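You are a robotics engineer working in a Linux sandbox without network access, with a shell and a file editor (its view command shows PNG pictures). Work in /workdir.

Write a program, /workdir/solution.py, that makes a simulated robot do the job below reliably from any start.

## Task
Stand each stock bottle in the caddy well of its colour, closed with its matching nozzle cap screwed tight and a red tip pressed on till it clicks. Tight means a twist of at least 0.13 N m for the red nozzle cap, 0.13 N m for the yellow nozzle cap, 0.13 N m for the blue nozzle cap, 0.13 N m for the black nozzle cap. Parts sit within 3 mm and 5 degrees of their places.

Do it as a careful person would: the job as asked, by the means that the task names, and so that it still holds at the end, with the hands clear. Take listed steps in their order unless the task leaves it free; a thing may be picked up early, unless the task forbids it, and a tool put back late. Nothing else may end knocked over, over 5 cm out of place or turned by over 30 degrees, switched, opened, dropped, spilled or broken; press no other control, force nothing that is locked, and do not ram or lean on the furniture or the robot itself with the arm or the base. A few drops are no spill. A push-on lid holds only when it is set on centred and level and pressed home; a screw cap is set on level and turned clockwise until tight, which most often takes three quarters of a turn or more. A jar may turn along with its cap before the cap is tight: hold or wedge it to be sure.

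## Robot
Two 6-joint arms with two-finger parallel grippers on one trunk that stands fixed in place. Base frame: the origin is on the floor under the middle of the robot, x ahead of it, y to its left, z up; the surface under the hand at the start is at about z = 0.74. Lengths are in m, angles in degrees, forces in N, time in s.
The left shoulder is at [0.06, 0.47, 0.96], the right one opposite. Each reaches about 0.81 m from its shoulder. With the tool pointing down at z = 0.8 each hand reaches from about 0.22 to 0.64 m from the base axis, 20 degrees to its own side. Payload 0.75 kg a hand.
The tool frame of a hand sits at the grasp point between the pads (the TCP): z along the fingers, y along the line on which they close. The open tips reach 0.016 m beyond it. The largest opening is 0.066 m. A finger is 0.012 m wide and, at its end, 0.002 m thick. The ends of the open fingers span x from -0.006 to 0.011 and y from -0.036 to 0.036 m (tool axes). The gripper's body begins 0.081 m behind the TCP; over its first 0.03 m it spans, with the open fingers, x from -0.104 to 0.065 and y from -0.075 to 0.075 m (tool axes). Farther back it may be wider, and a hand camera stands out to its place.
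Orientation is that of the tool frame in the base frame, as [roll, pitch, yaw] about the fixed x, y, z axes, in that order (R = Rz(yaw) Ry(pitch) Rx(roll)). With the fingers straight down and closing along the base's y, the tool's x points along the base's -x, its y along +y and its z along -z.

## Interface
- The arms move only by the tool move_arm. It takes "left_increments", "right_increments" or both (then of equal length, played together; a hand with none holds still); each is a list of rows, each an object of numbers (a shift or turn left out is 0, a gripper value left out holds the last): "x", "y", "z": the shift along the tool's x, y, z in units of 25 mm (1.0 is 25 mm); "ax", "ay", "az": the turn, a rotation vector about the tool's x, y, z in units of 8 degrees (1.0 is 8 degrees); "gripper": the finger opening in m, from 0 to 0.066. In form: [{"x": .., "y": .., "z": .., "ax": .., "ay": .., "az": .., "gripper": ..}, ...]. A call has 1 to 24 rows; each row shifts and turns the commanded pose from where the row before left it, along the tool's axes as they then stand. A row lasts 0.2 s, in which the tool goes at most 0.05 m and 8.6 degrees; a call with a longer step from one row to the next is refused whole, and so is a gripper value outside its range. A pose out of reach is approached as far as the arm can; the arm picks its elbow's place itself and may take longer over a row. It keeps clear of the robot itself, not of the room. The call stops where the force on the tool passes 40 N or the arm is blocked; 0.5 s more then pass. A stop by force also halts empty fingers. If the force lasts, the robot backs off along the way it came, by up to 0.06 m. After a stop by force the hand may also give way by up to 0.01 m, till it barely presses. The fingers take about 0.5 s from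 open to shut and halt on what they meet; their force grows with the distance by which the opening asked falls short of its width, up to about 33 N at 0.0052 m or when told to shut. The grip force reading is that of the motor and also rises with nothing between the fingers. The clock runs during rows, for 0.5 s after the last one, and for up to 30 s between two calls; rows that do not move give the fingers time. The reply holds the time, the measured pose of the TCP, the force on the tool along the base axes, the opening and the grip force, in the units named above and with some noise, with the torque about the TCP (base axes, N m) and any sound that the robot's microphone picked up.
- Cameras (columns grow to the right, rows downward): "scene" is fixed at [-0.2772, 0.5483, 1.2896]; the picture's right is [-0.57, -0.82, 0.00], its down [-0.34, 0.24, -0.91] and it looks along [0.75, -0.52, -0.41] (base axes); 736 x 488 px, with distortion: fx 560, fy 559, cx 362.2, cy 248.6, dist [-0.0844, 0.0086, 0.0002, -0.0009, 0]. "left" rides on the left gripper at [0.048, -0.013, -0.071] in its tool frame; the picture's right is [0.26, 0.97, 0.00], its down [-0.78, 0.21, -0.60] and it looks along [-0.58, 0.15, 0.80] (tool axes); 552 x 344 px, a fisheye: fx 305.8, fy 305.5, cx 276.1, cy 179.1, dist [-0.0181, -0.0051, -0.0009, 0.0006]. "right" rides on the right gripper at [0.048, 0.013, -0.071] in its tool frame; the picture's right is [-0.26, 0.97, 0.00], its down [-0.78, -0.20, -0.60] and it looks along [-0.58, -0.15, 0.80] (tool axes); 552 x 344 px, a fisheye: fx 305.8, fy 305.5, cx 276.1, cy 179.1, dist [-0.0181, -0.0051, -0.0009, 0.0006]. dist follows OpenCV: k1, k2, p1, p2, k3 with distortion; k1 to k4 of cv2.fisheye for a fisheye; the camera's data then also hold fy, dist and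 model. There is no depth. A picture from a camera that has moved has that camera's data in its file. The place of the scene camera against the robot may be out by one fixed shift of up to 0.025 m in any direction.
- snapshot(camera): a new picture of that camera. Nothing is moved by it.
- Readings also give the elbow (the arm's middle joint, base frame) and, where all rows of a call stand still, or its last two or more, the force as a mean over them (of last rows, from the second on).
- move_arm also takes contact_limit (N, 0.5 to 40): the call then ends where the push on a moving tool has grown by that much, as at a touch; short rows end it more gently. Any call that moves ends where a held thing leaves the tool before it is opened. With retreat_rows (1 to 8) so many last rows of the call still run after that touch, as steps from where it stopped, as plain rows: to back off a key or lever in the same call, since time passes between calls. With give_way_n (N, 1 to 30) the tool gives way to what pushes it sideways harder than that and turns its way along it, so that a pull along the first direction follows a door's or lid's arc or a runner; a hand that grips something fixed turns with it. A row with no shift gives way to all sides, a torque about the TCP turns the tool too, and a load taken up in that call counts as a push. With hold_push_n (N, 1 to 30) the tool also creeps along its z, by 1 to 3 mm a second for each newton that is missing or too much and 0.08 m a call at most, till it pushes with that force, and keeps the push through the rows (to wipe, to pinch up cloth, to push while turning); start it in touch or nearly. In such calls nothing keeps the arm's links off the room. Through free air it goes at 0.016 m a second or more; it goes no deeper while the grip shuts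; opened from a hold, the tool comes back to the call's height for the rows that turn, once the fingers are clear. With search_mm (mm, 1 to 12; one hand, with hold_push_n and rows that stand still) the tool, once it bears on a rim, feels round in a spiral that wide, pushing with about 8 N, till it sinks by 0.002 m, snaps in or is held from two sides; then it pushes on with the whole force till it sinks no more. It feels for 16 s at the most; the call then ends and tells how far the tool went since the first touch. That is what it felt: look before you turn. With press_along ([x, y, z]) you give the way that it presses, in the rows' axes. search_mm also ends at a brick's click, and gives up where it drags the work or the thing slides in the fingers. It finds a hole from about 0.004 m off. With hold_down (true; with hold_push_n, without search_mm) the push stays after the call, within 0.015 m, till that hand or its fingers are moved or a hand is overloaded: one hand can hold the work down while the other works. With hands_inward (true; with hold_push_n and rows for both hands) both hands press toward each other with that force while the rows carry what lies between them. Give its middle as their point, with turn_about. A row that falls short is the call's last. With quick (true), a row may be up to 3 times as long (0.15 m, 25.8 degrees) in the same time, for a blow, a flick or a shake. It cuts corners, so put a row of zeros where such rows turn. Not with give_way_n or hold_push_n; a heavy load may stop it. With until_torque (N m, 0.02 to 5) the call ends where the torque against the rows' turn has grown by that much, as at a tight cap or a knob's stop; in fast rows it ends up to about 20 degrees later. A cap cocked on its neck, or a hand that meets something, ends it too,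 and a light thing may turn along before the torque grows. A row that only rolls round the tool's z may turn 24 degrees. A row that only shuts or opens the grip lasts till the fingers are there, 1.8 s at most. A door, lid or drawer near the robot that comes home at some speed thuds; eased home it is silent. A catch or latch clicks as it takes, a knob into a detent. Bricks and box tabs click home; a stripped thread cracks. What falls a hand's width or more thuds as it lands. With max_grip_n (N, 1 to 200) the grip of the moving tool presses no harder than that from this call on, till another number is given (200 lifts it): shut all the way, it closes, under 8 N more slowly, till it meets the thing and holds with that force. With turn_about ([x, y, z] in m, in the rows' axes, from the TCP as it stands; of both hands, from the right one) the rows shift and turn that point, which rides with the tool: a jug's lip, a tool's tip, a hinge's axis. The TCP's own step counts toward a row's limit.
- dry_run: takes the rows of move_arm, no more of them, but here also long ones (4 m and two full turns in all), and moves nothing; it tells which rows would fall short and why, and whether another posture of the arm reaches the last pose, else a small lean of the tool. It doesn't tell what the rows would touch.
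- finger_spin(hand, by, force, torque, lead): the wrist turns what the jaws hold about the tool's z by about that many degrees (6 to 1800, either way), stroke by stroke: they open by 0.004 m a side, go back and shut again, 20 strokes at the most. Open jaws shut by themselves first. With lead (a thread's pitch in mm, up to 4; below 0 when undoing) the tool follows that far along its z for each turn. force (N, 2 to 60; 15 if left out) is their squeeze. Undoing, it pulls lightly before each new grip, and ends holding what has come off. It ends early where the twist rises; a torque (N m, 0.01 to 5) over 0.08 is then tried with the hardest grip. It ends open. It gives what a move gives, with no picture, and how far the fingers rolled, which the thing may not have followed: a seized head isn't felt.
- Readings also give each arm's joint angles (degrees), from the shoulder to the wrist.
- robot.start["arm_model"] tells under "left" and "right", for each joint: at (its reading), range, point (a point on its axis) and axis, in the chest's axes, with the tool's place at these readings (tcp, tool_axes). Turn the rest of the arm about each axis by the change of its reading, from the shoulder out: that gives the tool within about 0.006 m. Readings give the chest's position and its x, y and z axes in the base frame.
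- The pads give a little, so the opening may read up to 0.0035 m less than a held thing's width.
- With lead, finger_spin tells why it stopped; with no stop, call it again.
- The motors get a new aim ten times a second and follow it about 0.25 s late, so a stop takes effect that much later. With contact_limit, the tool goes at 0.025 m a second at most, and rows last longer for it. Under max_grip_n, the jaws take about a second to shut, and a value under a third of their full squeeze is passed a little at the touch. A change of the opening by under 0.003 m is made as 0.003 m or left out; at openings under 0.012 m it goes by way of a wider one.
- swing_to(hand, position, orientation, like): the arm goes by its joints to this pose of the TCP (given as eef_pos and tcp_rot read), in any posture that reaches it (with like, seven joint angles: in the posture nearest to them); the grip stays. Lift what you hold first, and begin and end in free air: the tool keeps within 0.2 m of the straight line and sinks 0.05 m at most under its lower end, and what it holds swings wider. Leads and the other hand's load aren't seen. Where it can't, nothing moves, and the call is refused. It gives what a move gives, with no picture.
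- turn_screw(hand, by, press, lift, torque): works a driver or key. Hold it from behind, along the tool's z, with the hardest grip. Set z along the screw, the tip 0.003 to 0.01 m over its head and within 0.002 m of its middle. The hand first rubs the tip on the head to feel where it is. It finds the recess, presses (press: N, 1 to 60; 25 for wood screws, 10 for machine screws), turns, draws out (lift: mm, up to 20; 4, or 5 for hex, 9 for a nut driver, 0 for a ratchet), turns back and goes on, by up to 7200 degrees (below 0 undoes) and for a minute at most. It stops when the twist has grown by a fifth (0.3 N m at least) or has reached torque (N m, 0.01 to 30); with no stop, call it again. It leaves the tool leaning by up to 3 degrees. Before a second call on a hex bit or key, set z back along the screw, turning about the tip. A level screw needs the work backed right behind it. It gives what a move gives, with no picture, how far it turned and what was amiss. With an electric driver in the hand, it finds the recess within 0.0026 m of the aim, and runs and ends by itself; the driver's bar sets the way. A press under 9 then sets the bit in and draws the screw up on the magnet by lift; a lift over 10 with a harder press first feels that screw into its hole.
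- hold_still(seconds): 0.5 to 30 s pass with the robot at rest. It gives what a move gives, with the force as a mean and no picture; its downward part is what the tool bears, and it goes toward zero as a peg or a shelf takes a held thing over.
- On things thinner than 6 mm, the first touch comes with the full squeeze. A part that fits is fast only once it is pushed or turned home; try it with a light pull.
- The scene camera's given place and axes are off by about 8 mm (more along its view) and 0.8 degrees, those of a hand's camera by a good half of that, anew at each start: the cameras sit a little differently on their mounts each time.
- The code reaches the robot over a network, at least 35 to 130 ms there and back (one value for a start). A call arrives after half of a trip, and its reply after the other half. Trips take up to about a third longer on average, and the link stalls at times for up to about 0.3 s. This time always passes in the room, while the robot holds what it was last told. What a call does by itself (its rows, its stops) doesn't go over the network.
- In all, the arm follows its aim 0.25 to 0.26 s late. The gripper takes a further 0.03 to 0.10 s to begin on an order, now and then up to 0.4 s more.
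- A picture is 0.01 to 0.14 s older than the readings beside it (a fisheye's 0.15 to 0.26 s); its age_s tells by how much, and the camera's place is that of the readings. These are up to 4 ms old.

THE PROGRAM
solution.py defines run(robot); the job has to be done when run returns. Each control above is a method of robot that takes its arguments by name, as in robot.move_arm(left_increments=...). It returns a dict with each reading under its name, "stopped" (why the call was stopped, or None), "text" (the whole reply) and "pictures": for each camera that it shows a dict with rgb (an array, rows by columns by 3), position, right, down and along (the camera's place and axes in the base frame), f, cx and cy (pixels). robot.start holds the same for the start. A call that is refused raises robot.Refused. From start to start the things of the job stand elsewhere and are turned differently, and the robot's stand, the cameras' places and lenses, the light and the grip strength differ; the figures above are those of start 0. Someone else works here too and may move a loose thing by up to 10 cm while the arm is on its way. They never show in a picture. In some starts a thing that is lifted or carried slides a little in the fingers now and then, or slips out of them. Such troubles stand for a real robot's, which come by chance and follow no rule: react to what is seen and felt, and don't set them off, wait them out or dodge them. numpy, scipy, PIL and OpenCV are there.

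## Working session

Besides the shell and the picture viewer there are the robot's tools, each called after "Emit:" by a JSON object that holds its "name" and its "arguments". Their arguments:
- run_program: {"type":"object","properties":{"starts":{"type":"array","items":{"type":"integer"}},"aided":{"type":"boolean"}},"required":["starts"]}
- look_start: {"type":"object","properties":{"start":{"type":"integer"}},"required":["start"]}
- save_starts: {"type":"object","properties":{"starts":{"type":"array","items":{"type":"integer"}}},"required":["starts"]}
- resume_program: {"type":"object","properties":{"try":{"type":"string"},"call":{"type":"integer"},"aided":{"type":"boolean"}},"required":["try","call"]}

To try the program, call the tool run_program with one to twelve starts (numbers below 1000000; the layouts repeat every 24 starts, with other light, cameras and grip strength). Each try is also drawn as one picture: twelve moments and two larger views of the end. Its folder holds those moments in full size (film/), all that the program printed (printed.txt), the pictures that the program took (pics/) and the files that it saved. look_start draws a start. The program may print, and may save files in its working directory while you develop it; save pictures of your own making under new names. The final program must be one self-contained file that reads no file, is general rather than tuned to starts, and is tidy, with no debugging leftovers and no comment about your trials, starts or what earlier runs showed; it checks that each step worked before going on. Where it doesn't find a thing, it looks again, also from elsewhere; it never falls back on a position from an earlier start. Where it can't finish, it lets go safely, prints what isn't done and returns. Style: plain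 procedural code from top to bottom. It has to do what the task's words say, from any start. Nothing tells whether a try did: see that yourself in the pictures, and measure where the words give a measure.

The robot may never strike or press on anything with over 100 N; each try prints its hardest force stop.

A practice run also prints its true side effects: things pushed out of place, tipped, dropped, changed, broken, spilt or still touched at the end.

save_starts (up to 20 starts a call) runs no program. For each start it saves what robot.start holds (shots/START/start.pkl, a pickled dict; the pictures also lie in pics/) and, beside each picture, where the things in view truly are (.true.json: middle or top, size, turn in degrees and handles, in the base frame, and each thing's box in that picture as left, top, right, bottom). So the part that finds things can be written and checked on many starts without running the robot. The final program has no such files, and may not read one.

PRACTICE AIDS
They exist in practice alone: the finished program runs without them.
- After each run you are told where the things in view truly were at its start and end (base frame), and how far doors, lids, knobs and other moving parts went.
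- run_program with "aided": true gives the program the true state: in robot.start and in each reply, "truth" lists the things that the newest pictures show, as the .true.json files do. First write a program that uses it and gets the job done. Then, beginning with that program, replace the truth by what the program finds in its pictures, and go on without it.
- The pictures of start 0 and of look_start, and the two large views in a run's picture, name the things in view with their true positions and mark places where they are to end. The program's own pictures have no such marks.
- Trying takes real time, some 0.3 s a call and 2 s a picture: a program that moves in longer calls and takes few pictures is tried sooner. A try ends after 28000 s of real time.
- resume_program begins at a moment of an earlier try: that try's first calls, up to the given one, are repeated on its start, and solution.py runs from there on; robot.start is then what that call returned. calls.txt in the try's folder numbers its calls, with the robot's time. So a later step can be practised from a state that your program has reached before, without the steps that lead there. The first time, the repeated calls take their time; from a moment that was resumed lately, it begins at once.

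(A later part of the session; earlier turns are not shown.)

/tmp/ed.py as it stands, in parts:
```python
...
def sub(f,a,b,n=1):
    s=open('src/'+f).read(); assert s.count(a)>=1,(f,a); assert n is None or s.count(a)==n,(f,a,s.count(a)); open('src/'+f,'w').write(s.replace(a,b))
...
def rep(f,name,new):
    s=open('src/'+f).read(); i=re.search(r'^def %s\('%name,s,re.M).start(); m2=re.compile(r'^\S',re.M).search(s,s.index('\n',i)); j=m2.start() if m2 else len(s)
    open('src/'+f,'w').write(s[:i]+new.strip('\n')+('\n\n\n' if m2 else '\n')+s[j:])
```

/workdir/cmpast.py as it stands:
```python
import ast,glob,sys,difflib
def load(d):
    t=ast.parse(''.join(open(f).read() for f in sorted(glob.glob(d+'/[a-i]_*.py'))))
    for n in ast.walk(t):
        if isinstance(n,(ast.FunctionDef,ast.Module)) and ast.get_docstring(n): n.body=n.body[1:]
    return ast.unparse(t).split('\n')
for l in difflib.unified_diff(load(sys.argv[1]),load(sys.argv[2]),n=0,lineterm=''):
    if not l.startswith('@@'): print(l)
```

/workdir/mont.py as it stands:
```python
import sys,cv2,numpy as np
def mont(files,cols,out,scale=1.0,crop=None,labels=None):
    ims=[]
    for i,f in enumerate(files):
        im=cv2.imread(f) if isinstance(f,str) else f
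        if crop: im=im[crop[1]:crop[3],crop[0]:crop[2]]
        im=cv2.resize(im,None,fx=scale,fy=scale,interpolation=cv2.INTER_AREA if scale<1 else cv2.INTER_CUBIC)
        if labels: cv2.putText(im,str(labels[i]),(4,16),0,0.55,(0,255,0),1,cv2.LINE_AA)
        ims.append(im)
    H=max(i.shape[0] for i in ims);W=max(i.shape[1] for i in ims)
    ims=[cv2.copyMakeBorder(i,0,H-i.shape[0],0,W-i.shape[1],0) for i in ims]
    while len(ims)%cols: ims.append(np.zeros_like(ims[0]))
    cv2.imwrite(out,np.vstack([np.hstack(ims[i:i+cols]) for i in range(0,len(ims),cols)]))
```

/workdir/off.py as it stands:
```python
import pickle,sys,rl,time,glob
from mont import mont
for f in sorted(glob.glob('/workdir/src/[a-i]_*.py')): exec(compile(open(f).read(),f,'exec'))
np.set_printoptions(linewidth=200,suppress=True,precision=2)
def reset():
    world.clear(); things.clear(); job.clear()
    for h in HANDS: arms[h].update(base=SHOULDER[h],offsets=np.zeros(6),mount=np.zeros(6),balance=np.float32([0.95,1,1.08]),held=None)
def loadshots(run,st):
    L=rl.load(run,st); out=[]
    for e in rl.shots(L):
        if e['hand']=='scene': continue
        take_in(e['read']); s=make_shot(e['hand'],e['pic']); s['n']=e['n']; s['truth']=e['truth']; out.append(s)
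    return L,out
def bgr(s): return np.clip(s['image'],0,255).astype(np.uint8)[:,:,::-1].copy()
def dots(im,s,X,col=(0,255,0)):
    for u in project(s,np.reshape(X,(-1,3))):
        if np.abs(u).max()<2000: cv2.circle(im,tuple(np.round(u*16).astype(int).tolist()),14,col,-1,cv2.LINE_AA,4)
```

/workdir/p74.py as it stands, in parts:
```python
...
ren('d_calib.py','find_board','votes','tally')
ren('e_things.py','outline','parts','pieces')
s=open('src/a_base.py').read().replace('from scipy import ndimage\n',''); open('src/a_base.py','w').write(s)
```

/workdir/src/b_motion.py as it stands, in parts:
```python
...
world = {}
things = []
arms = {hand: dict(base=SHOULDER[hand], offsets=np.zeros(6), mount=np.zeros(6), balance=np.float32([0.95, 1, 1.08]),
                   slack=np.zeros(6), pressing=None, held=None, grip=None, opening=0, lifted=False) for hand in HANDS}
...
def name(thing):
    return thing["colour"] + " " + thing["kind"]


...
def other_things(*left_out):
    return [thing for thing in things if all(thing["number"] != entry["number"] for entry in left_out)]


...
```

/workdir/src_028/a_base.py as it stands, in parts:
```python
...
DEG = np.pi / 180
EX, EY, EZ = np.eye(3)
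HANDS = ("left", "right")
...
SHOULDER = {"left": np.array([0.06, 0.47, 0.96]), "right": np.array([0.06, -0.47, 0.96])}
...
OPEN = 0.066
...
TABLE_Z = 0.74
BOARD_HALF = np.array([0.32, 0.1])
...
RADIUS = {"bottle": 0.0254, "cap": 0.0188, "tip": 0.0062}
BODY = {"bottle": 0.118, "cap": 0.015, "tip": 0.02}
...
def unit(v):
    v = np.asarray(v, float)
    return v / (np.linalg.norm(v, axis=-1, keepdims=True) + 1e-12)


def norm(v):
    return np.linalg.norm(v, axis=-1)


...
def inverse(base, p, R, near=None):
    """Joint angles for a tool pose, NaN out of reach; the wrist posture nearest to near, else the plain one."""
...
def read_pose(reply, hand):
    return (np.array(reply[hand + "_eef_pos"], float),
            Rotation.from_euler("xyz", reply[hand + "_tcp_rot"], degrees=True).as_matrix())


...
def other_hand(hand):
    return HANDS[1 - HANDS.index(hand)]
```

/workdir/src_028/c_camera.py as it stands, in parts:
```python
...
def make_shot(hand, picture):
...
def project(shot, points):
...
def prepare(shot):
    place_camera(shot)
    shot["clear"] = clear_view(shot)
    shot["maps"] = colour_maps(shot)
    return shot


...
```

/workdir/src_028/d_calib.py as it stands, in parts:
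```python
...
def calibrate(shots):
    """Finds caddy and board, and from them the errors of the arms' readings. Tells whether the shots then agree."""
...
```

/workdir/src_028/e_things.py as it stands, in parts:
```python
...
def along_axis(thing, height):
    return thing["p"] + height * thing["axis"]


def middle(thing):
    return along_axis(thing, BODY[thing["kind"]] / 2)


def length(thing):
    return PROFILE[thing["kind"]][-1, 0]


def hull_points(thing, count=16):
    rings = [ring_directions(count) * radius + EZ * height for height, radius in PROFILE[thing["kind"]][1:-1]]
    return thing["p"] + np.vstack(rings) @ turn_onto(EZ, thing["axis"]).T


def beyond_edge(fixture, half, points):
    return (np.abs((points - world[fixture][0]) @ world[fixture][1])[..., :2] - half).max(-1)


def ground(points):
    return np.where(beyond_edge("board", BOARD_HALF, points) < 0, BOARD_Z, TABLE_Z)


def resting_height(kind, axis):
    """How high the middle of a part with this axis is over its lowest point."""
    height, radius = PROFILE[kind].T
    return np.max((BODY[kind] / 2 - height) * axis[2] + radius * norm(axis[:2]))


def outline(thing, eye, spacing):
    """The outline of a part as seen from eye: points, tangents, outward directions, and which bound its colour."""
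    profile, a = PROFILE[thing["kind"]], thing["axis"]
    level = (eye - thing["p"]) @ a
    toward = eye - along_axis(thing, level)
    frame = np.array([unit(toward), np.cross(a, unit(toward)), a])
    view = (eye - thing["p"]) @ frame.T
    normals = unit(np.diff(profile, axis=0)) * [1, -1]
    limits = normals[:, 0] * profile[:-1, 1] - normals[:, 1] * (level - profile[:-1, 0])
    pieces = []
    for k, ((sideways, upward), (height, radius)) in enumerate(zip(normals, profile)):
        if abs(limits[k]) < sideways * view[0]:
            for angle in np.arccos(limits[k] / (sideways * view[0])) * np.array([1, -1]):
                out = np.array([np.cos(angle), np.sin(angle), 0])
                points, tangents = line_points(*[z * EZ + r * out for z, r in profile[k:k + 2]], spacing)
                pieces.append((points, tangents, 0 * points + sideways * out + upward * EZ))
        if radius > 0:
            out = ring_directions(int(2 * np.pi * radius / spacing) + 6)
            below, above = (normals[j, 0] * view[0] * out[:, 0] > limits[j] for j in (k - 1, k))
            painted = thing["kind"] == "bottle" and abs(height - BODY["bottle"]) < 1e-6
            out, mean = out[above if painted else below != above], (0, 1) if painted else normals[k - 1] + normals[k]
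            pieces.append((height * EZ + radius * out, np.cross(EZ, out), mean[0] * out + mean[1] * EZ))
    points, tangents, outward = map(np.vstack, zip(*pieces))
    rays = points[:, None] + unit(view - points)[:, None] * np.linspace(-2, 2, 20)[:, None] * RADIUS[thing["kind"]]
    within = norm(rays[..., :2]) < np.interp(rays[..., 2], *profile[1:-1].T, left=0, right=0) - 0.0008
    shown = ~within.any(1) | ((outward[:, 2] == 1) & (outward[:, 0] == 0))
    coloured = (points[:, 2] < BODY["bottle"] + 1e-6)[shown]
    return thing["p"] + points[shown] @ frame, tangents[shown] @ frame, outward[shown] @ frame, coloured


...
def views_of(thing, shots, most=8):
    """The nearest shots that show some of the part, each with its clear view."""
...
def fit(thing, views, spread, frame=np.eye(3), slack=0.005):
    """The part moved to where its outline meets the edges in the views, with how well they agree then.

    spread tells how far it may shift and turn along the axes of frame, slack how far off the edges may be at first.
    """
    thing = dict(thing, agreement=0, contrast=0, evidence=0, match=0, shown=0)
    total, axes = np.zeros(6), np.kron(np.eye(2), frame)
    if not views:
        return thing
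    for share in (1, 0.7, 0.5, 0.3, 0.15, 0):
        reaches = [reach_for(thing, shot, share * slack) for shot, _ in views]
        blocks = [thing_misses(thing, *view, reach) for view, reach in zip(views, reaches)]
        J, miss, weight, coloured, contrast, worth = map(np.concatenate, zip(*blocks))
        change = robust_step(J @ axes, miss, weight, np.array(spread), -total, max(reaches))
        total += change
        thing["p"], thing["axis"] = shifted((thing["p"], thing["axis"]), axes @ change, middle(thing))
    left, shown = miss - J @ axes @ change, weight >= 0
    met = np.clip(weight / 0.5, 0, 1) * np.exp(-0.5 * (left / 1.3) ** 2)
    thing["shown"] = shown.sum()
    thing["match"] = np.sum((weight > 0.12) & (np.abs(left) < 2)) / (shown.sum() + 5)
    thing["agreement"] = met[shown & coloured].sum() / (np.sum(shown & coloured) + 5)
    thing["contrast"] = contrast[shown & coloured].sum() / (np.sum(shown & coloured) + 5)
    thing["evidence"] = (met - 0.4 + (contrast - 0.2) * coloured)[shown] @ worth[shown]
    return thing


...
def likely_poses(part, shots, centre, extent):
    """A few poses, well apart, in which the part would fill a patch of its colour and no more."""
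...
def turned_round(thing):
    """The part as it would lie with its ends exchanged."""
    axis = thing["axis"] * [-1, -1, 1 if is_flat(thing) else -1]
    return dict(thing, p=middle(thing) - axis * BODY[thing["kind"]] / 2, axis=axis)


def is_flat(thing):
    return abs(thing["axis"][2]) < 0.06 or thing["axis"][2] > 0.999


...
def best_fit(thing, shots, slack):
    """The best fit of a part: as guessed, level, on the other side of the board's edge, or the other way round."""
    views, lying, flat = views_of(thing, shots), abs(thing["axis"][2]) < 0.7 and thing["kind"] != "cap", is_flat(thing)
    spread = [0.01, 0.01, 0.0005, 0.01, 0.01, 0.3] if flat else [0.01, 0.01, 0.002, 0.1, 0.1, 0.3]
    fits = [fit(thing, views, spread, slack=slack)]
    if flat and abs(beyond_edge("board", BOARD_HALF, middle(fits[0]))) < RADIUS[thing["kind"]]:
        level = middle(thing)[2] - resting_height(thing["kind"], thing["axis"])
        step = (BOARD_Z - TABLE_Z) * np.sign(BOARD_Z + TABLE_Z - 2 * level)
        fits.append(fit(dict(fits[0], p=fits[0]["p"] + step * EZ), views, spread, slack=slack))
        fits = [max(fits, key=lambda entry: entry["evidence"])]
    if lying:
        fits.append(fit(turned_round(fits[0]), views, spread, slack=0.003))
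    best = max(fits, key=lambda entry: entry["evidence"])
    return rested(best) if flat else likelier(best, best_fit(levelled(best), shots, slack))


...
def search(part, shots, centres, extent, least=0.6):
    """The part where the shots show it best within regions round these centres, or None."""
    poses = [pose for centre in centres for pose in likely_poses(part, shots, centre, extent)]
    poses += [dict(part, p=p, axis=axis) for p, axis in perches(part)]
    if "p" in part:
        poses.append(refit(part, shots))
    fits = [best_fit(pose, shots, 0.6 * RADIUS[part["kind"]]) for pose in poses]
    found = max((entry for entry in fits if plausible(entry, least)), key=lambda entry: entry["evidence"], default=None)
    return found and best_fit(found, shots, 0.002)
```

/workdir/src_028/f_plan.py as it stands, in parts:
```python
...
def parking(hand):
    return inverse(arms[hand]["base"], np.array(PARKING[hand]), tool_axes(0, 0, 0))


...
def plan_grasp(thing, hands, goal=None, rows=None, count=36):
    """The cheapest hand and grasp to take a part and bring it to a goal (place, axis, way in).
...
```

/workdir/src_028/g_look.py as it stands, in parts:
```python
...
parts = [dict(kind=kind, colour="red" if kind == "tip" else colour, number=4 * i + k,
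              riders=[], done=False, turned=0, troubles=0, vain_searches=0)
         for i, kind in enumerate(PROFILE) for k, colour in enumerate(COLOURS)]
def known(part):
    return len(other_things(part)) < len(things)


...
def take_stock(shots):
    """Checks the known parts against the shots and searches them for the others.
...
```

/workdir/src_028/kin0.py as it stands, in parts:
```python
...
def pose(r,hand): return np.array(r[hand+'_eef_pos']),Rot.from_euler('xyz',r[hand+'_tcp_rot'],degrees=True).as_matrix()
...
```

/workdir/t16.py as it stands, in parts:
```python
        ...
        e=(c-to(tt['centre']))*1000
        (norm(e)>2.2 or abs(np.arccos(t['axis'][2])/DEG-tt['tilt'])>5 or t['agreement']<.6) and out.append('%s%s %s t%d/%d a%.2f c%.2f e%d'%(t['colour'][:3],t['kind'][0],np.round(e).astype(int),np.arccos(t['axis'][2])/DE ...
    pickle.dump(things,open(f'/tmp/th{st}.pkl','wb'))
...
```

```bash
cd /workdir && cat > fp.py <<'E'
# replay from the pictures of a final-style run
from off import *
import json,os
def pic(run,st,n):
    f=glob.glob(f'runs/{run:03d}_start{st}/pics/{n:03d}_[lr]*.json')[0]; d=json.load(open(f)); d['position']=np.array(d['position']); d['rgb']=cv2.imread(f[:-4]+'png')[:,:,::-1].copy()
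    return f.split('_')[-1][:-5],d
class Pics:
    def __init__(s,run,st):
        s.run,s.st=run,st; S=pickle.load(open(f'shots/{st}/start.pkl','rb')); s.m={}
        for h in HANDS:
            p,R=read_pose(S,h); c=S['pictures'][h]; A=np.array([c['right'],c['down'],c['along']],float).T
            u,_,v=np.linalg.svd(R.T@A); s.m[h]=((np.array(c['position'])-p)@R,u@v)
        s.ns=sorted(int(os.path.basename(f).split('_')[0]) for f in glob.glob(f'runs/{run:03d}_start{st}/pics/*.json'))[3:]
    def shot(s,n,width=OPEN):
        h,d=pic(s.run,s.st,n); A=np.array([d['right'],d['down'],d['along']]).T; u,_,v=np.linalg.svd(A@s.m[h][1].T); R=u@v; p=d['position']-R@s.m[h][0]
        o=other_hand(h); arms[h].update(read=inverse(SHOULDER[h],p,R),width=width); arms[o].update(read=parking(o)-arms[o]['offsets'],width=OPEN)
        x=make_shot(h,d); x['n']=n; return x
def show(ts=None):
    for t in ts or things: print(' ',name(t),np.round(middle(t)*1000,1),'axis',t['axis'],*['%s %.2f'%(k,t[k]) for k in('match','agreement','contrast','evidence','shown') if k in t])
def crop(s,fs,n=400,zoom=.9):
    if isinstance(fs,dict): fs=[fs]
    u=project(s,np.vstack([hull_points(f) for f in fs])); c=(u.min(0)+u.max(0))/2; h=max((u.max(0)-u.min(0)).max()*zoom,20); k=n/2/h
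    im=cv2.warpAffine(bgr(s),np.array([[k,0,n/2-k*c[0]],[0,k,n/2-k*c[1]]]),(n,n),flags=cv2.INTER_CUBIC)
    for f,col in zip(fs,((0,255,0),(0,0,255),(255,0,0))):
        for p in project(s,outline(f,s['at'],RADIUS[f['kind']]/6)[0]): cv2.circle(im,tuple(np.round((p-c)*k+n/2).astype(int).tolist()),1,col,-1)
    return im
E
cat > t73.py <<'E'
from fp import *
reset(); r=Pics(29,251); S=[r.shot(n) for n in r.ns if n<70]; print(calibrate(S)); print(world['caddy'][0],world['board'][0]*1000)
take_stock(S); show()
pickle.dump((world,arms,parts,things),open('/tmp/s251.pkl','wb'))
for h in HANDS: arms[h]['read']=parking(h)
cap=parts[7]; print(plan_grasp(cap,HANDS))
V=views_of(cap,S); mont([crop(s,cap,300) for s,_ in V],4,'v/a.png',labels=[s['n'] for s,_ in V])
E
./py t73.py; cat shots/251/pics/000_scene.true.json | tr -d ' \n' | grep -o '{"name":"blacknozzlecap[^}]*}'
```

```text
True
[ 0.54 -0.02  0.8 ] [504.79 -17.69 748.  ]
  red bottle [511.3 298.8 808. ] axis [0. 0. 1.]
  yellow bottle [413.7 260.6 808. ] axis [0. 0. 1.]
  blue bottle [571.4 189.7 808. ] axis [0. 0. 1.]
  black bottle [455.5 187.5 808. ] axis [0. 0. 1.]
  red cap [ 540.2 -302.5  756.5] axis [0. 0. 1.]
  yellow cap [ 585.4 -236.2  756.5] axis [0. 0. 1.]
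  blue cap [ 461.4 -309.3  756.5] axis [0. 0. 1.]
  black cap [ 394.7 -281.5  752.5] axis [ 0.39 -0.02 -0.92]
  red tip [450.8 122.5 755.5] axis [-0.99 -0.12 -0.05]
  red tip [427.8 -39.1 755.5] axis [-0.43 -0.9  -0.05]
  red tip [ 504.8 -192.3  755.5] axis [-0.05 -1.   -0.05]
  red tip [476.5  73.  755.5] axis [-0.96  0.28 -0.05]
{'cost': np.float64(28.14786881522005), 'hand': 'right', 'depth': np.float64(0.0125), 'opening': np.float64(0.045), 'p': array([ 0.4 , -0.28,  0.76]), 'R': array([[ 0.65,  0.42, -0.64],
       [ 0.14, -0.89, -0.44],
       [-0.75,  0.19, -0.63]])}
{"name":"blacknozzlecap","centre":[0.392,-0.28,0.762],"size":[0.039,0.038,0.034],"yaw":-20.0,"tilt":19,"foot_top_z":[0.738,0.786],"box":[465,295,488,319]}
```

View /workdir/v/a.png

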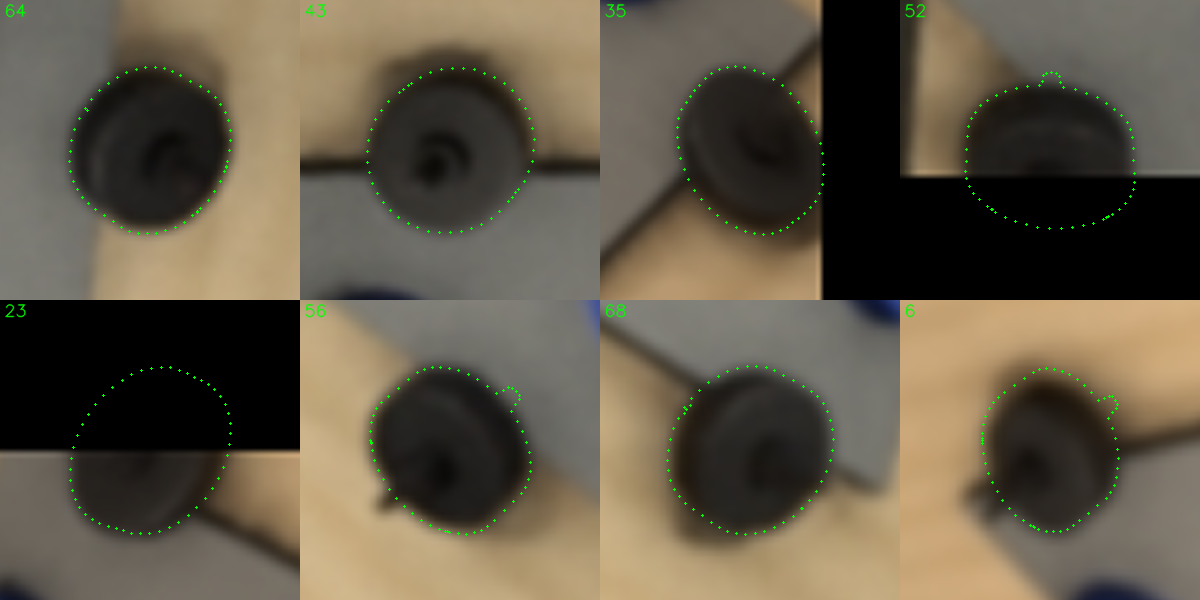

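```bash
cd /workdir && cat > t74.py <<'E'
from fp import *
reset(); r=Pics(29,251); w,a,pp,tt=pickle.load(open('/tmp/s251.pkl','rb')); world.update(w); arms.update(a); parts[:]=pp; things[:]=tt
S=[prepare(r.shot(n)) for n in r.ns if n<70]
cap=parts[7]; things[:]=other_things(cap); part={k:v for k,v in cap.items() if k not in('p','axis')}
poses=likely_poses(part,S,(0.48,0),(0.3,0.56))
for p in poses:
    f=best_fit(p,S,.6*RADIUS['cap']); print(np.round(middle(p)*1000),p['axis'],'->',end=''); show([f])
print('flip'); V=views_of(cap,S); sp=[0.01, 0.01, 0.002, 0.1, 0.1, 0.3]
show([fit(cap,V,sp,slack=.003),fit(turned_round(cap),V,sp,slack=.003),best_fit(turned_round(cap),S,.003)])
E
./py t74.py
```

```text
[ 400. -281.  747.] [0. 0. 1.] ->  black cap [ 394.  -280.6  756.3] axis [-0.  0.  1.] match 0.87 agreement 0.74 contrast 0.78 evidence 232.27 shown 255.00
[ 400. -298.  747.] [0. 0. 1.] ->  black cap [ 394.  -280.6  756.3] axis [-0.  0.  1.] match 0.87 agreement 0.74 contrast 0.78 evidence 232.99 shown 255.00
[ 383. -281.  747.] [0. 0. 1.] ->  black cap [ 394.  -280.6  756.3] axis [-0.  0.  1.] match 0.86 agreement 0.74 contrast 0.78 evidence 232.50 shown 255.00
[544. 159. 756.] [0. 0. 1.] ->  black cap [543.4 162.5 756.5] axis [0. 0. 1.] match 0.52 agreement 0.31 contrast 0.14 evidence -8.88 shown 84.00
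[ 400. -281.  753.] [ 0.32 -0.13  0.94] ->  black cap [ 394.  -280.6  756.3] axis [-0.  0.  1.] match 0.85 agreement 0.73 contrast 0.78 evidence 231.02 shown 255.00
[408. 218. 762.] [0.13 0.32 0.94] ->  black cap [419.4 213.5 756.5] axis [0. 0. 1.] match 0.54 agreement 0.36 contrast 0.22 evidence 0.23 shown 116.00
[552. 151. 762.] [0.13 0.32 0.94] ->  black cap [550.6 148.  756.5] axis [0. 0. 1.] match 0.47 agreement 0.33 contrast 0.16 evidence -3.47 shown 52.00
[ 391. -281.  759.] [0.38 0.92 0.  ] ->  black cap [ 392.9 -274.5  759.1] axis [0.24 0.97 0.  ] match 0.66 agreement 0.51 contrast 0.55 evidence 141.24 shown 339.00
[544. 151. 768.] [-0.38 -0.92  0.  ] ->  black cap [543.2 148.5 768.1] axis [-0.38 -0.93 -0.  ] match 0.41 agreement 0.24 contrast 0.20 evidence -18.23 shown 132.00
[408. 218. 768.] [0.38 0.92 0.  ] ->  black cap [417.6 209.3 759.1] axis [0.22 0.97 0.  ] match 0.46 agreement 0.32 contrast 0.20 evidence -9.83 shown 174.00
[ 400. -281.  761.] [ 0.64  0.   -0.77] ->  black cap [ 394.2 -281.   753.6] axis [ 0.51 -0.04 -0.86] match 0.94 agreement 0.83 contrast 0.79 evidence 254.81 shown 260.00
[535. 151. 770.] [-0.45  0.45 -0.77] ->  black cap [540.3 153.  768.1] axis [-0.61  0.79 -0.  ] match 0.37 agreement 0.25 contrast 0.19 evidence -25.21 shown 185.00
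[408. 218. 770.] [-0.   -0.64 -0.77] ->  black cap [416.8 209.4 759.1] axis [-0.72 -0.69 -0.  ] match 0.49 agreement 0.34 contrast 0.21 evidence -5.52 shown 189.00
flip
  black cap [ 394.7 -281.5  752.5] axis [ 0.38 -0.02 -0.92] match 0.95 agreement 0.89 contrast 0.78 evidence 264.63 shown 254.00
  black cap [ 394.3 -281.5  753.3] axis [-0.36  0.03  0.93] match 0.95 agreement 0.89 contrast 0.78 evidence 264.49 shown 253.00
  black cap [ 394.3 -281.5  753.3] axis [-0.36  0.03  0.93] match 0.95 agreement 0.89 contrast 0.78 evidence 264.49 shown 253.00
```

Emit:
{"name": "save_starts", "arguments": {"starts": [216,217,218,219,220,221,222,223,224,225,226,227,228,229,230,231,232,233,234,235]}}

```text
shots/216: start.pkl, pics/000_scene.true.json, pics/000_right.true.json, pics/000_left.true.json
shots/217: start.pkl, pics/000_scene.true.json, pics/000_right.true.json, pics/000_left.true.json
shots/218: start.pkl, pics/000_scene.true.json, pics/000_right.true.json, pics/000_left.true.json
shots/219: start.pkl, pics/000_scene.true.json, pics/000_right.true.json, pics/000_left.true.json
shots/220: start.pkl, pics/000_scene.true.json, pics/000_right.true.json, pics/000_left.true.json
shots/221: start.pkl, pics/000_scene.true.json, pics/000_right.true.json, pics/000_left.true.json
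shots/222: start.pkl, pics/000_scene.true.json, pics/000_right.true.json, pics/000_left.true.json
shots/223: start.pkl, pics/000_scene.true.json, pics/000_right.true.json, pics/000_left.true.json
shots/224: start.pkl, pics/000_scene.true.json, pics/000_right.true.json, pics/000_left.true.json
shots/225: start.pkl, pics/000_scene.true.json, pics/000_right.true.json, pics/000_left.true.json
shots/226: start.pkl, pics/000_scene.true.json, pics/000_right.true.json, pics/000_left.true.json
shots/227: start.pkl, pics/000_scene.true.json, pics/000_right.true.json, pics/000_left.true.json
shots/228: start.pkl, pics/000_scene.true.json, pics/000_right.true.json, pics/000_left.true.json
shots/229: start.pkl, pics/000_scene.true.json, pics/000_right.true.json, pics/000_left.true.json
shots/230: start.pkl, pics/000_scene.true.json, pics/000_right.true.json, pics/000_left.true.json
shots/231: start.pkl, pics/000_scene.true.json, pics/000_right.true.json, pics/000_left.true.json
shots/232: start.pkl, pics/000_scene.true.json, pics/000_right.true.json, pics/000_left.true.json
shots/233: start.pkl, pics/000_scene.true.json, pics/000_right.true.json, pics/000_left.true.json
shots/234: start.pkl, pics/000_scene.true.json, pics/000_right.true.json, pics/000_left.true.json
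shots/235: start.pkl, pics/000_scene.true.json, pics/000_right.true.json, pics/000_left.true.json
```

Emit:
{"name": "save_starts", "arguments": {"starts": [236,237,238,239,240,241,242,243,244,245,246,247,248,249,250]}}

```text
shots/236: start.pkl, pics/000_scene.true.json, pics/000_right.true.json, pics/000_left.true.json
shots/237: start.pkl, pics/000_scene.true.json, pics/000_right.true.json, pics/000_left.true.json
shots/238: start.pkl, pics/000_scene.true.json, pics/000_right.true.json, pics/000_left.true.json
shots/239: start.pkl, pics/000_scene.true.json, pics/000_right.true.json, pics/000_left.true.json
shots/240: start.pkl, pics/000_scene.true.json, pics/000_right.true.json, pics/000_left.true.json
shots/241: start.pkl, pics/000_scene.true.json, pics/000_right.true.json, pics/000_left.true.json
shots/242: start.pkl, pics/000_scene.true.json, pics/000_right.true.json, pics/000_left.true.json
shots/243: start.pkl, pics/000_scene.true.json, pics/000_right.true.json, pics/000_left.true.json
shots/244: start.pkl, pics/000_scene.true.json, pics/000_right.true.json, pics/000_left.true.json
shots/245: start.pkl, pics/000_scene.true.json, pics/000_right.true.json, pics/000_left.true.json
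shots/246: start.pkl, pics/000_scene.true.json, pics/000_right.true.json, pics/000_left.true.json
shots/247: start.pkl, pics/000_scene.true.json, pics/000_right.true.json, pics/000_left.true.json
shots/248: start.pkl, pics/000_scene.true.json, pics/000_right.true.json, pics/000_left.true.json
shots/249: start.pkl, pics/000_scene.true.json, pics/000_right.true.json, pics/000_left.true.json
shots/250: start.pkl, pics/000_scene.true.json, pics/000_right.true.json, pics/000_left.true.json
```

```bash
cd /workdir && cat > p76.py <<'EOF'
from ed import *
sub('e_things.py','''    thing["evidence"] = (met - 0.4 + (contrast - 0.2) * coloured)[shown] @ worth[shown]
''','''    thing["evidence"] = (met - 0.4 + (contrast - 0.2) * coloured)[shown] @ worth[shown]
    thing["evidence"] -= 10000 * max(depth_in_table(thing) - 0.003, 0)
''')
sub('e_things.py','''def outline(thing, eye, spacing):''','''def depth_in_table(thing):
    """How far a part would reach into the table, which speaks against its pose."""
    return TABLE_Z + resting_height(thing["kind"], thing["axis"]) - middle(thing)[2]


def outline(thing, eye, spacing):''')
sub('e_things.py','''    views, lying, flat = views_of(thing, shots), abs(thing["axis"][2]) < 0.7 and thing["kind"] != "cap", is_flat(thing)
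''','''    views, flat = views_of(thing, shots), is_flat(thing)
''')
sub('e_things.py','''    if lying:
        fits.append(fit(turned_round''','''    if thing["axis"][2] < 0.7:
        fits.append(fit(turned_round''')
EOF
./py p76.py; sed -n '/^def best_fit/,/^def well_floor/p' src/e_things.py; python3 -c "
import json;d=json.load(open('shots/251/pics/000_scene.true.json'));print(type(d), list(d)[:3] if isinstance(d,dict) else d[:2])"; cat py
```

```text
def best_fit(thing, shots, slack):
    """The best fit of a part: as guessed, level, on the other side of the board's edge, or the other way round."""
    views, flat = views_of(thing, shots), is_flat(thing)
    spread = [0.01, 0.01, 0.0005, 0.01, 0.01, 0.3] if flat else [0.01, 0.01, 0.002, 0.1, 0.1, 0.3]
    fits = [fit(thing, views, spread, slack=slack)]
    if flat and abs(beyond_edge("board", BOARD_HALF, middle(fits[0]))) < RADIUS[thing["kind"]]:
        level = middle(thing)[2] - resting_height(thing["kind"], thing["axis"])
        step = (BOARD_Z - TABLE_Z) * np.sign(BOARD_Z + TABLE_Z - 2 * level)
        fits.append(fit(dict(fits[0], p=fits[0]["p"] + step * EZ), views, spread, slack=slack))
        fits = [max(fits, key=lambda entry: entry["evidence"])]
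    if thing["axis"][2] < 0.7:
        fits.append(fit(turned_round(fits[0]), views, spread, slack=0.003))
    best = max(fits, key=lambda entry: entry["evidence"])
    return rested(best) if flat else likelier(best, best_fit(levelled(best), shots, slack))


def well_floor(colour):
<class 'dict'> ['time_s', 'things']
#!/bin/bash
cd /workdir; OMP_NUM_THREADS=1 PYTHONPATH=/workdir:$PYTHONPATH python3 "$@"
```

```bash
cd /workdir && cat > t75.py <<'E'
# perception regression on the first survey of final-style runs
from fp import *
def runof(st): return 25 if st<228 else 28 if st<239 or st==250 else 29
tag=sys.argv[1]
for st in map(int,sys.argv[2:]):
    reset(); r=Pics(runof(st),st); ns=[]; seenR=False
    calls=[n for n in r.ns]; hands=[pic(r.run,st,n)[0] for n in calls[:18]]
    k=hands.index('right'); nr=0
    while k+nr<len(hands) and hands[k+nr]=='right' and (nr==0 or calls[k+nr]-calls[k+nr-1]<=6): nr+=1
    ns=calls[:k+nr]
    for p in parts: p.update(riders=[]); p.pop('p',None)
    f=f'/tmp/cc{st}.pkl'
    if not os.path.exists(f):
        ok=calibrate([r.shot(n) for n in ns]); pickle.dump((world,arms,ok),open(f,'wb'))
    w,a,ok=pickle.load(open(f,'rb')); world.update(w); arms.update(a); S=[prepare(r.shot(n)) for n in ns]
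    t0=time.process_time(); take_stock(S); dt=time.process_time()-t0
    pickle.dump(things,open(f'/tmp/tt{tag}{st}.pkl','wb'))
    T=[t for g in glob.glob(f'shots/{st}/pics/*.true.json') for t in json.load(open(g))['things']]
    rows=[]
    for t in things:
        c=along_axis(t,length(t)/2); C=[x for x in T if x['name'].endswith(t['kind']) and x['name'].startswith(t['colour'])]
        tt=min(C,key=lambda x:norm(np.array(x['centre'])-c),default=None)
        rows.append((t,tt,None if tt is None else (c-tt['centre'])*1000))
    good=[(tt['centre'],e) for t,tt,e in rows if tt and norm(e)<12]; X=np.array([[1,c[0],c[1]] for c,_ in good]); E=np.array([e for _,e in good]); W=np.ones(len(X))
    for _ in range(8): B=np.linalg.solve(X.T@(X*W[:,None])+np.diag([0,1e-3,1e-3]),X.T@(E*W[:,None])); W=1/(1+norm(E-X@B)**2)**2
    out=['MISSING '+name(p) for p in parts if not known(p)]
    for t,tt,e in rows:
        if tt is None or (t['kind']=='tip' and norm(e)>20): out.append('%s unchecked %s'%(name(t),np.round(middle(t)*1000).astype(int))); continue
        e=e-np.r_[1,tt['centre'][:2]]@B; tilt=np.arccos(t['axis'][2])/DEG
        if norm(e)>3 or abs(tilt-tt.get('tilt',0))>7: out.append('%s %s t%d/%d'%(name(t),np.round(e).astype(int),tilt,tt.get('tilt',0)))
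    print(st,'L%d'%(st%24),len(ns),ok,'%.0fs'%dt,' | '.join(out),flush=True)
E
(./py t75.py a 251 $(seq 216 232) > /tmp/a1.txt 2>&1 &) ; timeout 570 ./py t75.py a $(seq 233 250) > /tmp/a2.txt 2>&1; cat /tmp/a1.txt /tmp/a2.txt
```

```text
251 L11 15 True 40s 
216 L0 15 True 40s 
217 L1 15 True 39s 
218 L2 15 True 37s 
219 L3 15 True 38s 
220 L4 15 True 39s 
221 L5 15 True 39s 
222 L6 15 True 39s 
223 L7 15 True 36s 
224 L8 15 True 42s 
225 L9 15 True 43s 
226 L10 15 True 37s 
227 L11 15 True 40s 
233 L17 15 True 35s 
234 L18 15 True 44s 
235 L19 15 True 34s 
236 L20 15 True 42s 
237 L21 15 True 38s 
238 L22 15 True 49s 
239 L23 15 True 42s 
240 L0 15 True 40s 
241 L1 15 True 38s blue cap [2 1 4] t0/15
242 L2 15 True 38s 
243 L3 15 True 41s 
244 L4 15 True 43s 
```

```bash
cd /workdir && timeout 500 ./py t75.py a $(seq 245 250) >> /tmp/a2.txt 2>&1; sleep 20; tail -n +14 /tmp/a1.txt; tail -n 6 /tmp/a2.txt; cat > t76.py <<'E'
from fp import *
st=241; reset(); r=Pics(29,st); w,a,_=pickle.load(open(f'/tmp/cc{st}.pkl','rb')); world.update(w); arms.update(a); things[:]=pickle.load(open(f'/tmp/tta{st}.pkl','rb'))
S=[prepare(r.shot(n)) for n in r.ns[:15]]
cap=[t for t in things if name(t)=='blue cap'][0]; V=views_of(cap,S); sp=[0.01, 0.01, 0.002, 0.1, 0.1, 0.3]
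print(beyond_edge('board',BOARD_HALF,middle(cap))); show([best_fit(cap,S,.003)])
ax=unit([-.35,0,1]); c=np.r_[middle(cap)[:2],TABLE_Z+resting_height('cap',ax)]; g=dict(cap,p=c-ax*.0075,axis=ax)
show([fit(g,V,sp,slack=.011),best_fit(g,S,.011)])
E
./py t76.py
```

```text
228 L12 15 True 44s blue bottle [0 1 3] t49/50
229 L13 15 True 45s 
230 L14 15 True 39s 
231 L15 15 True 49s 
232 L16 15 True 39s 
245 L5 15 True 42s 
246 L6 15 True 45s 
247 L7 15 True 44s 
248 L8 15 True 44s 
249 L9 15 True 40s 
250 L10 15 True 37s 
0.016759155173702217
  blue cap [ 289.3 -294.6  756. ] axis [-0.  0.  1.] match 0.80 agreement 0.69 contrast 0.90 evidence 144.42 shown 144.00
  blue cap [ 290.1 -296.1  753. ] axis [-0.28 -0.01  0.96] match 0.93 agreement 0.87 contrast 0.91 evidence 176.37 shown 152.00
  blue cap [ 290.1 -296.1  753. ] axis [-0.28 -0.01  0.96] match 0.93 agreement 0.87 contrast 0.91 evidence 176.37 shown 152.00
```

```bash
cd /workdir && cat > p77.py <<'EOF'
from ed import *
rep('e_things.py','levelled','''def resting_on(level, thing, axis):
    """The part with this axis, resting on that level under its middle."""
    centre = np.r_[middle(thing)[:2], level + resting_height(thing["kind"], axis)]
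    return dict(thing, p=centre - axis * BODY[thing["kind"]] / 2, axis=axis)


def levelled(thing):
    """The part standing or lying flat on board or table under its middle."""
    kind, axis = thing["kind"], thing["axis"]
    flat = EZ if axis[2] > 0.7 else unit(unit(axis * [1, 1, 0]) - EZ * 0.05 * (kind == "tip"))
    return resting_on(ground(middle(thing)), thing, flat)


def leaning(thing):
    """The part standing on the table with one side up on the board's nearest edge."""
    p, R = world["board"]
    offset = (middle(thing) - p) @ R
    side = np.argmax(np.abs(offset[:2]) - BOARD_HALF)
    return resting_on(TABLE_Z, thing, unit(EZ + 0.33 * np.sign(offset[side]) * R[:, side]))
''')
sub('e_things.py','''    return found and best_fit(found, shots, 0.002)''','''    if found and part["kind"] == "cap" and 0 < beyond_edge("board", BOARD_HALF, middle(found)) < RADIUS["cap"]:
        found = max(found, best_fit(leaning(found), shots, 0.005), key=lambda entry: entry["evidence"])
    return found and best_fit(found, shots, 0.002)''')
EOF
./py p77.py; python3 cmpast.py src_028 src | cut -c1-200; (./py t75.py b 251 241 216 217 218 219 222 224 225 227 228 > /tmp/b1.txt 2>&1 &) ; timeout 570 ./py t75.py b 230 231 235 236 240 242 243 246 248 249 234 > /tmp/b2.txt 2>&1; sleep 5; cat /tmp/b1.txt /tmp/b2.txt
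```

```text
--- 
+++ 
+def depth_in_table(thing):
+    return TABLE_Z + resting_height(thing['kind'], thing['axis']) - middle(thing)[2]
+
+    thing['evidence'] -= 10000 * max(depth_in_table(thing) - 0.003, 0)
+
+def resting_on(level, thing, axis):
+    centre = np.r_[middle(thing)[:2], level + resting_height(thing['kind'], axis)]
+    return dict(thing, p=centre - axis * BODY[thing['kind']] / 2, axis=axis)
-    centre = np.r_[middle(thing)[:2], ground(middle(thing)) + resting_height(kind, flat)]
-    return dict(thing, p=centre - flat * BODY[kind] / 2, axis=flat)
+    return resting_on(ground(middle(thing)), thing, flat)
+
+def leaning(thing):
+    p, R = world['board']
+    offset = (middle(thing) - p) @ R
+    side = np.argmax(np.abs(offset[:2]) - BOARD_HALF)
+    return resting_on(TABLE_Z, thing, unit(EZ + 0.33 * np.sign(offset[side]) * R[:, side]))
-    views, lying, flat = (views_of(thing, shots), abs(thing['axis'][2]) < 0.7 and thing['kind'] != 'cap', is_flat(thing))
+    views, flat = (views_of(thing, shots), is_flat(thing))
-    if lying:
+    if thing['axis'][2] < 0.7:
+    if found and part['kind'] == 'cap' and (0 < beyond_edge('board', BOARD_HALF, middle(found)) < RADIUS['cap']):
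+        found = max(found, best_fit(leaning(found), shots, 0.005), key=lambda entry: entry['evidence'])
251 L11 15 True 44s 
241 L1 15 True 41s 
216 L0 15 True 41s 
217 L1 15 True 42s 
218 L2 15 True 39s 
219 L3 15 True 41s 
222 L6 15 True 40s 
224 L8 15 True 45s 
225 L9 15 True 41s 
227 L11 15 True 43s 
228 L12 15 True 44s blue bottle [0 1 3] t49/50
230 L14 15 True 39s 
231 L15 15 True 47s 
235 L19 15 True 36s 
236 L20 15 True 46s 
240 L0 15 True 41s 
242 L2 15 True 39s 
243 L3 15 True 40s 
246 L6 15 True 42s 
248 L8 15 True 42s 
249 L9 15 True 45s 
234 L18 15 True 47s 
```

```bash
cd /workdir && cp /tmp/cc251.pkl /tmp/c251.pkl && cp /tmp/ttb251.pkl /tmp/th251.pkl && ./py t20.py 251 | cut -c1-200; cat src/[a-i]_*.py > solution.py; python3 -m py_compile solution.py; awk 'length>120' solution.py; python3 unused.py | grep -v "^idle\|undefined top"; grep -n "_say\|_Log\|truth\|open(" solution.py; cp solution.py final_030.py; rm -rf src_030; cp -r src src_030; md5sum solution.py
```

```text
251 L11 done 4 sim 989 cpu 54 {'plan_grasp': 44, 'plan_station': 16, 'find_way': 6, 'looks': 57, 'plan_view': 3} 
    blub:L130/-20=0 @360,-94 c:R8/0=2 blub:L90/-85=1 t:R11/-66=3 blub:R130/-40=1 
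    yelb:L130/-20=0 @360,-94 c:R8/0=2 yelb:L90/-85=1 t:L11/-75=6 yelb:L130/-40=0 
    redb:L130/-20=0 @360,-94 c:R8/0=2 redb:L90/-85=1 t:L11/-58=4 redb:L130/-40=1 
    blab:L130/-20=0 @360,-94 c:R8/0=2 blab:L90/-85=1 t:R14/100=10 blab:R130/-20=0
unused ['run']
dups set()
da8dbdb55bbd75f0249516da391bb358  solution.py
```

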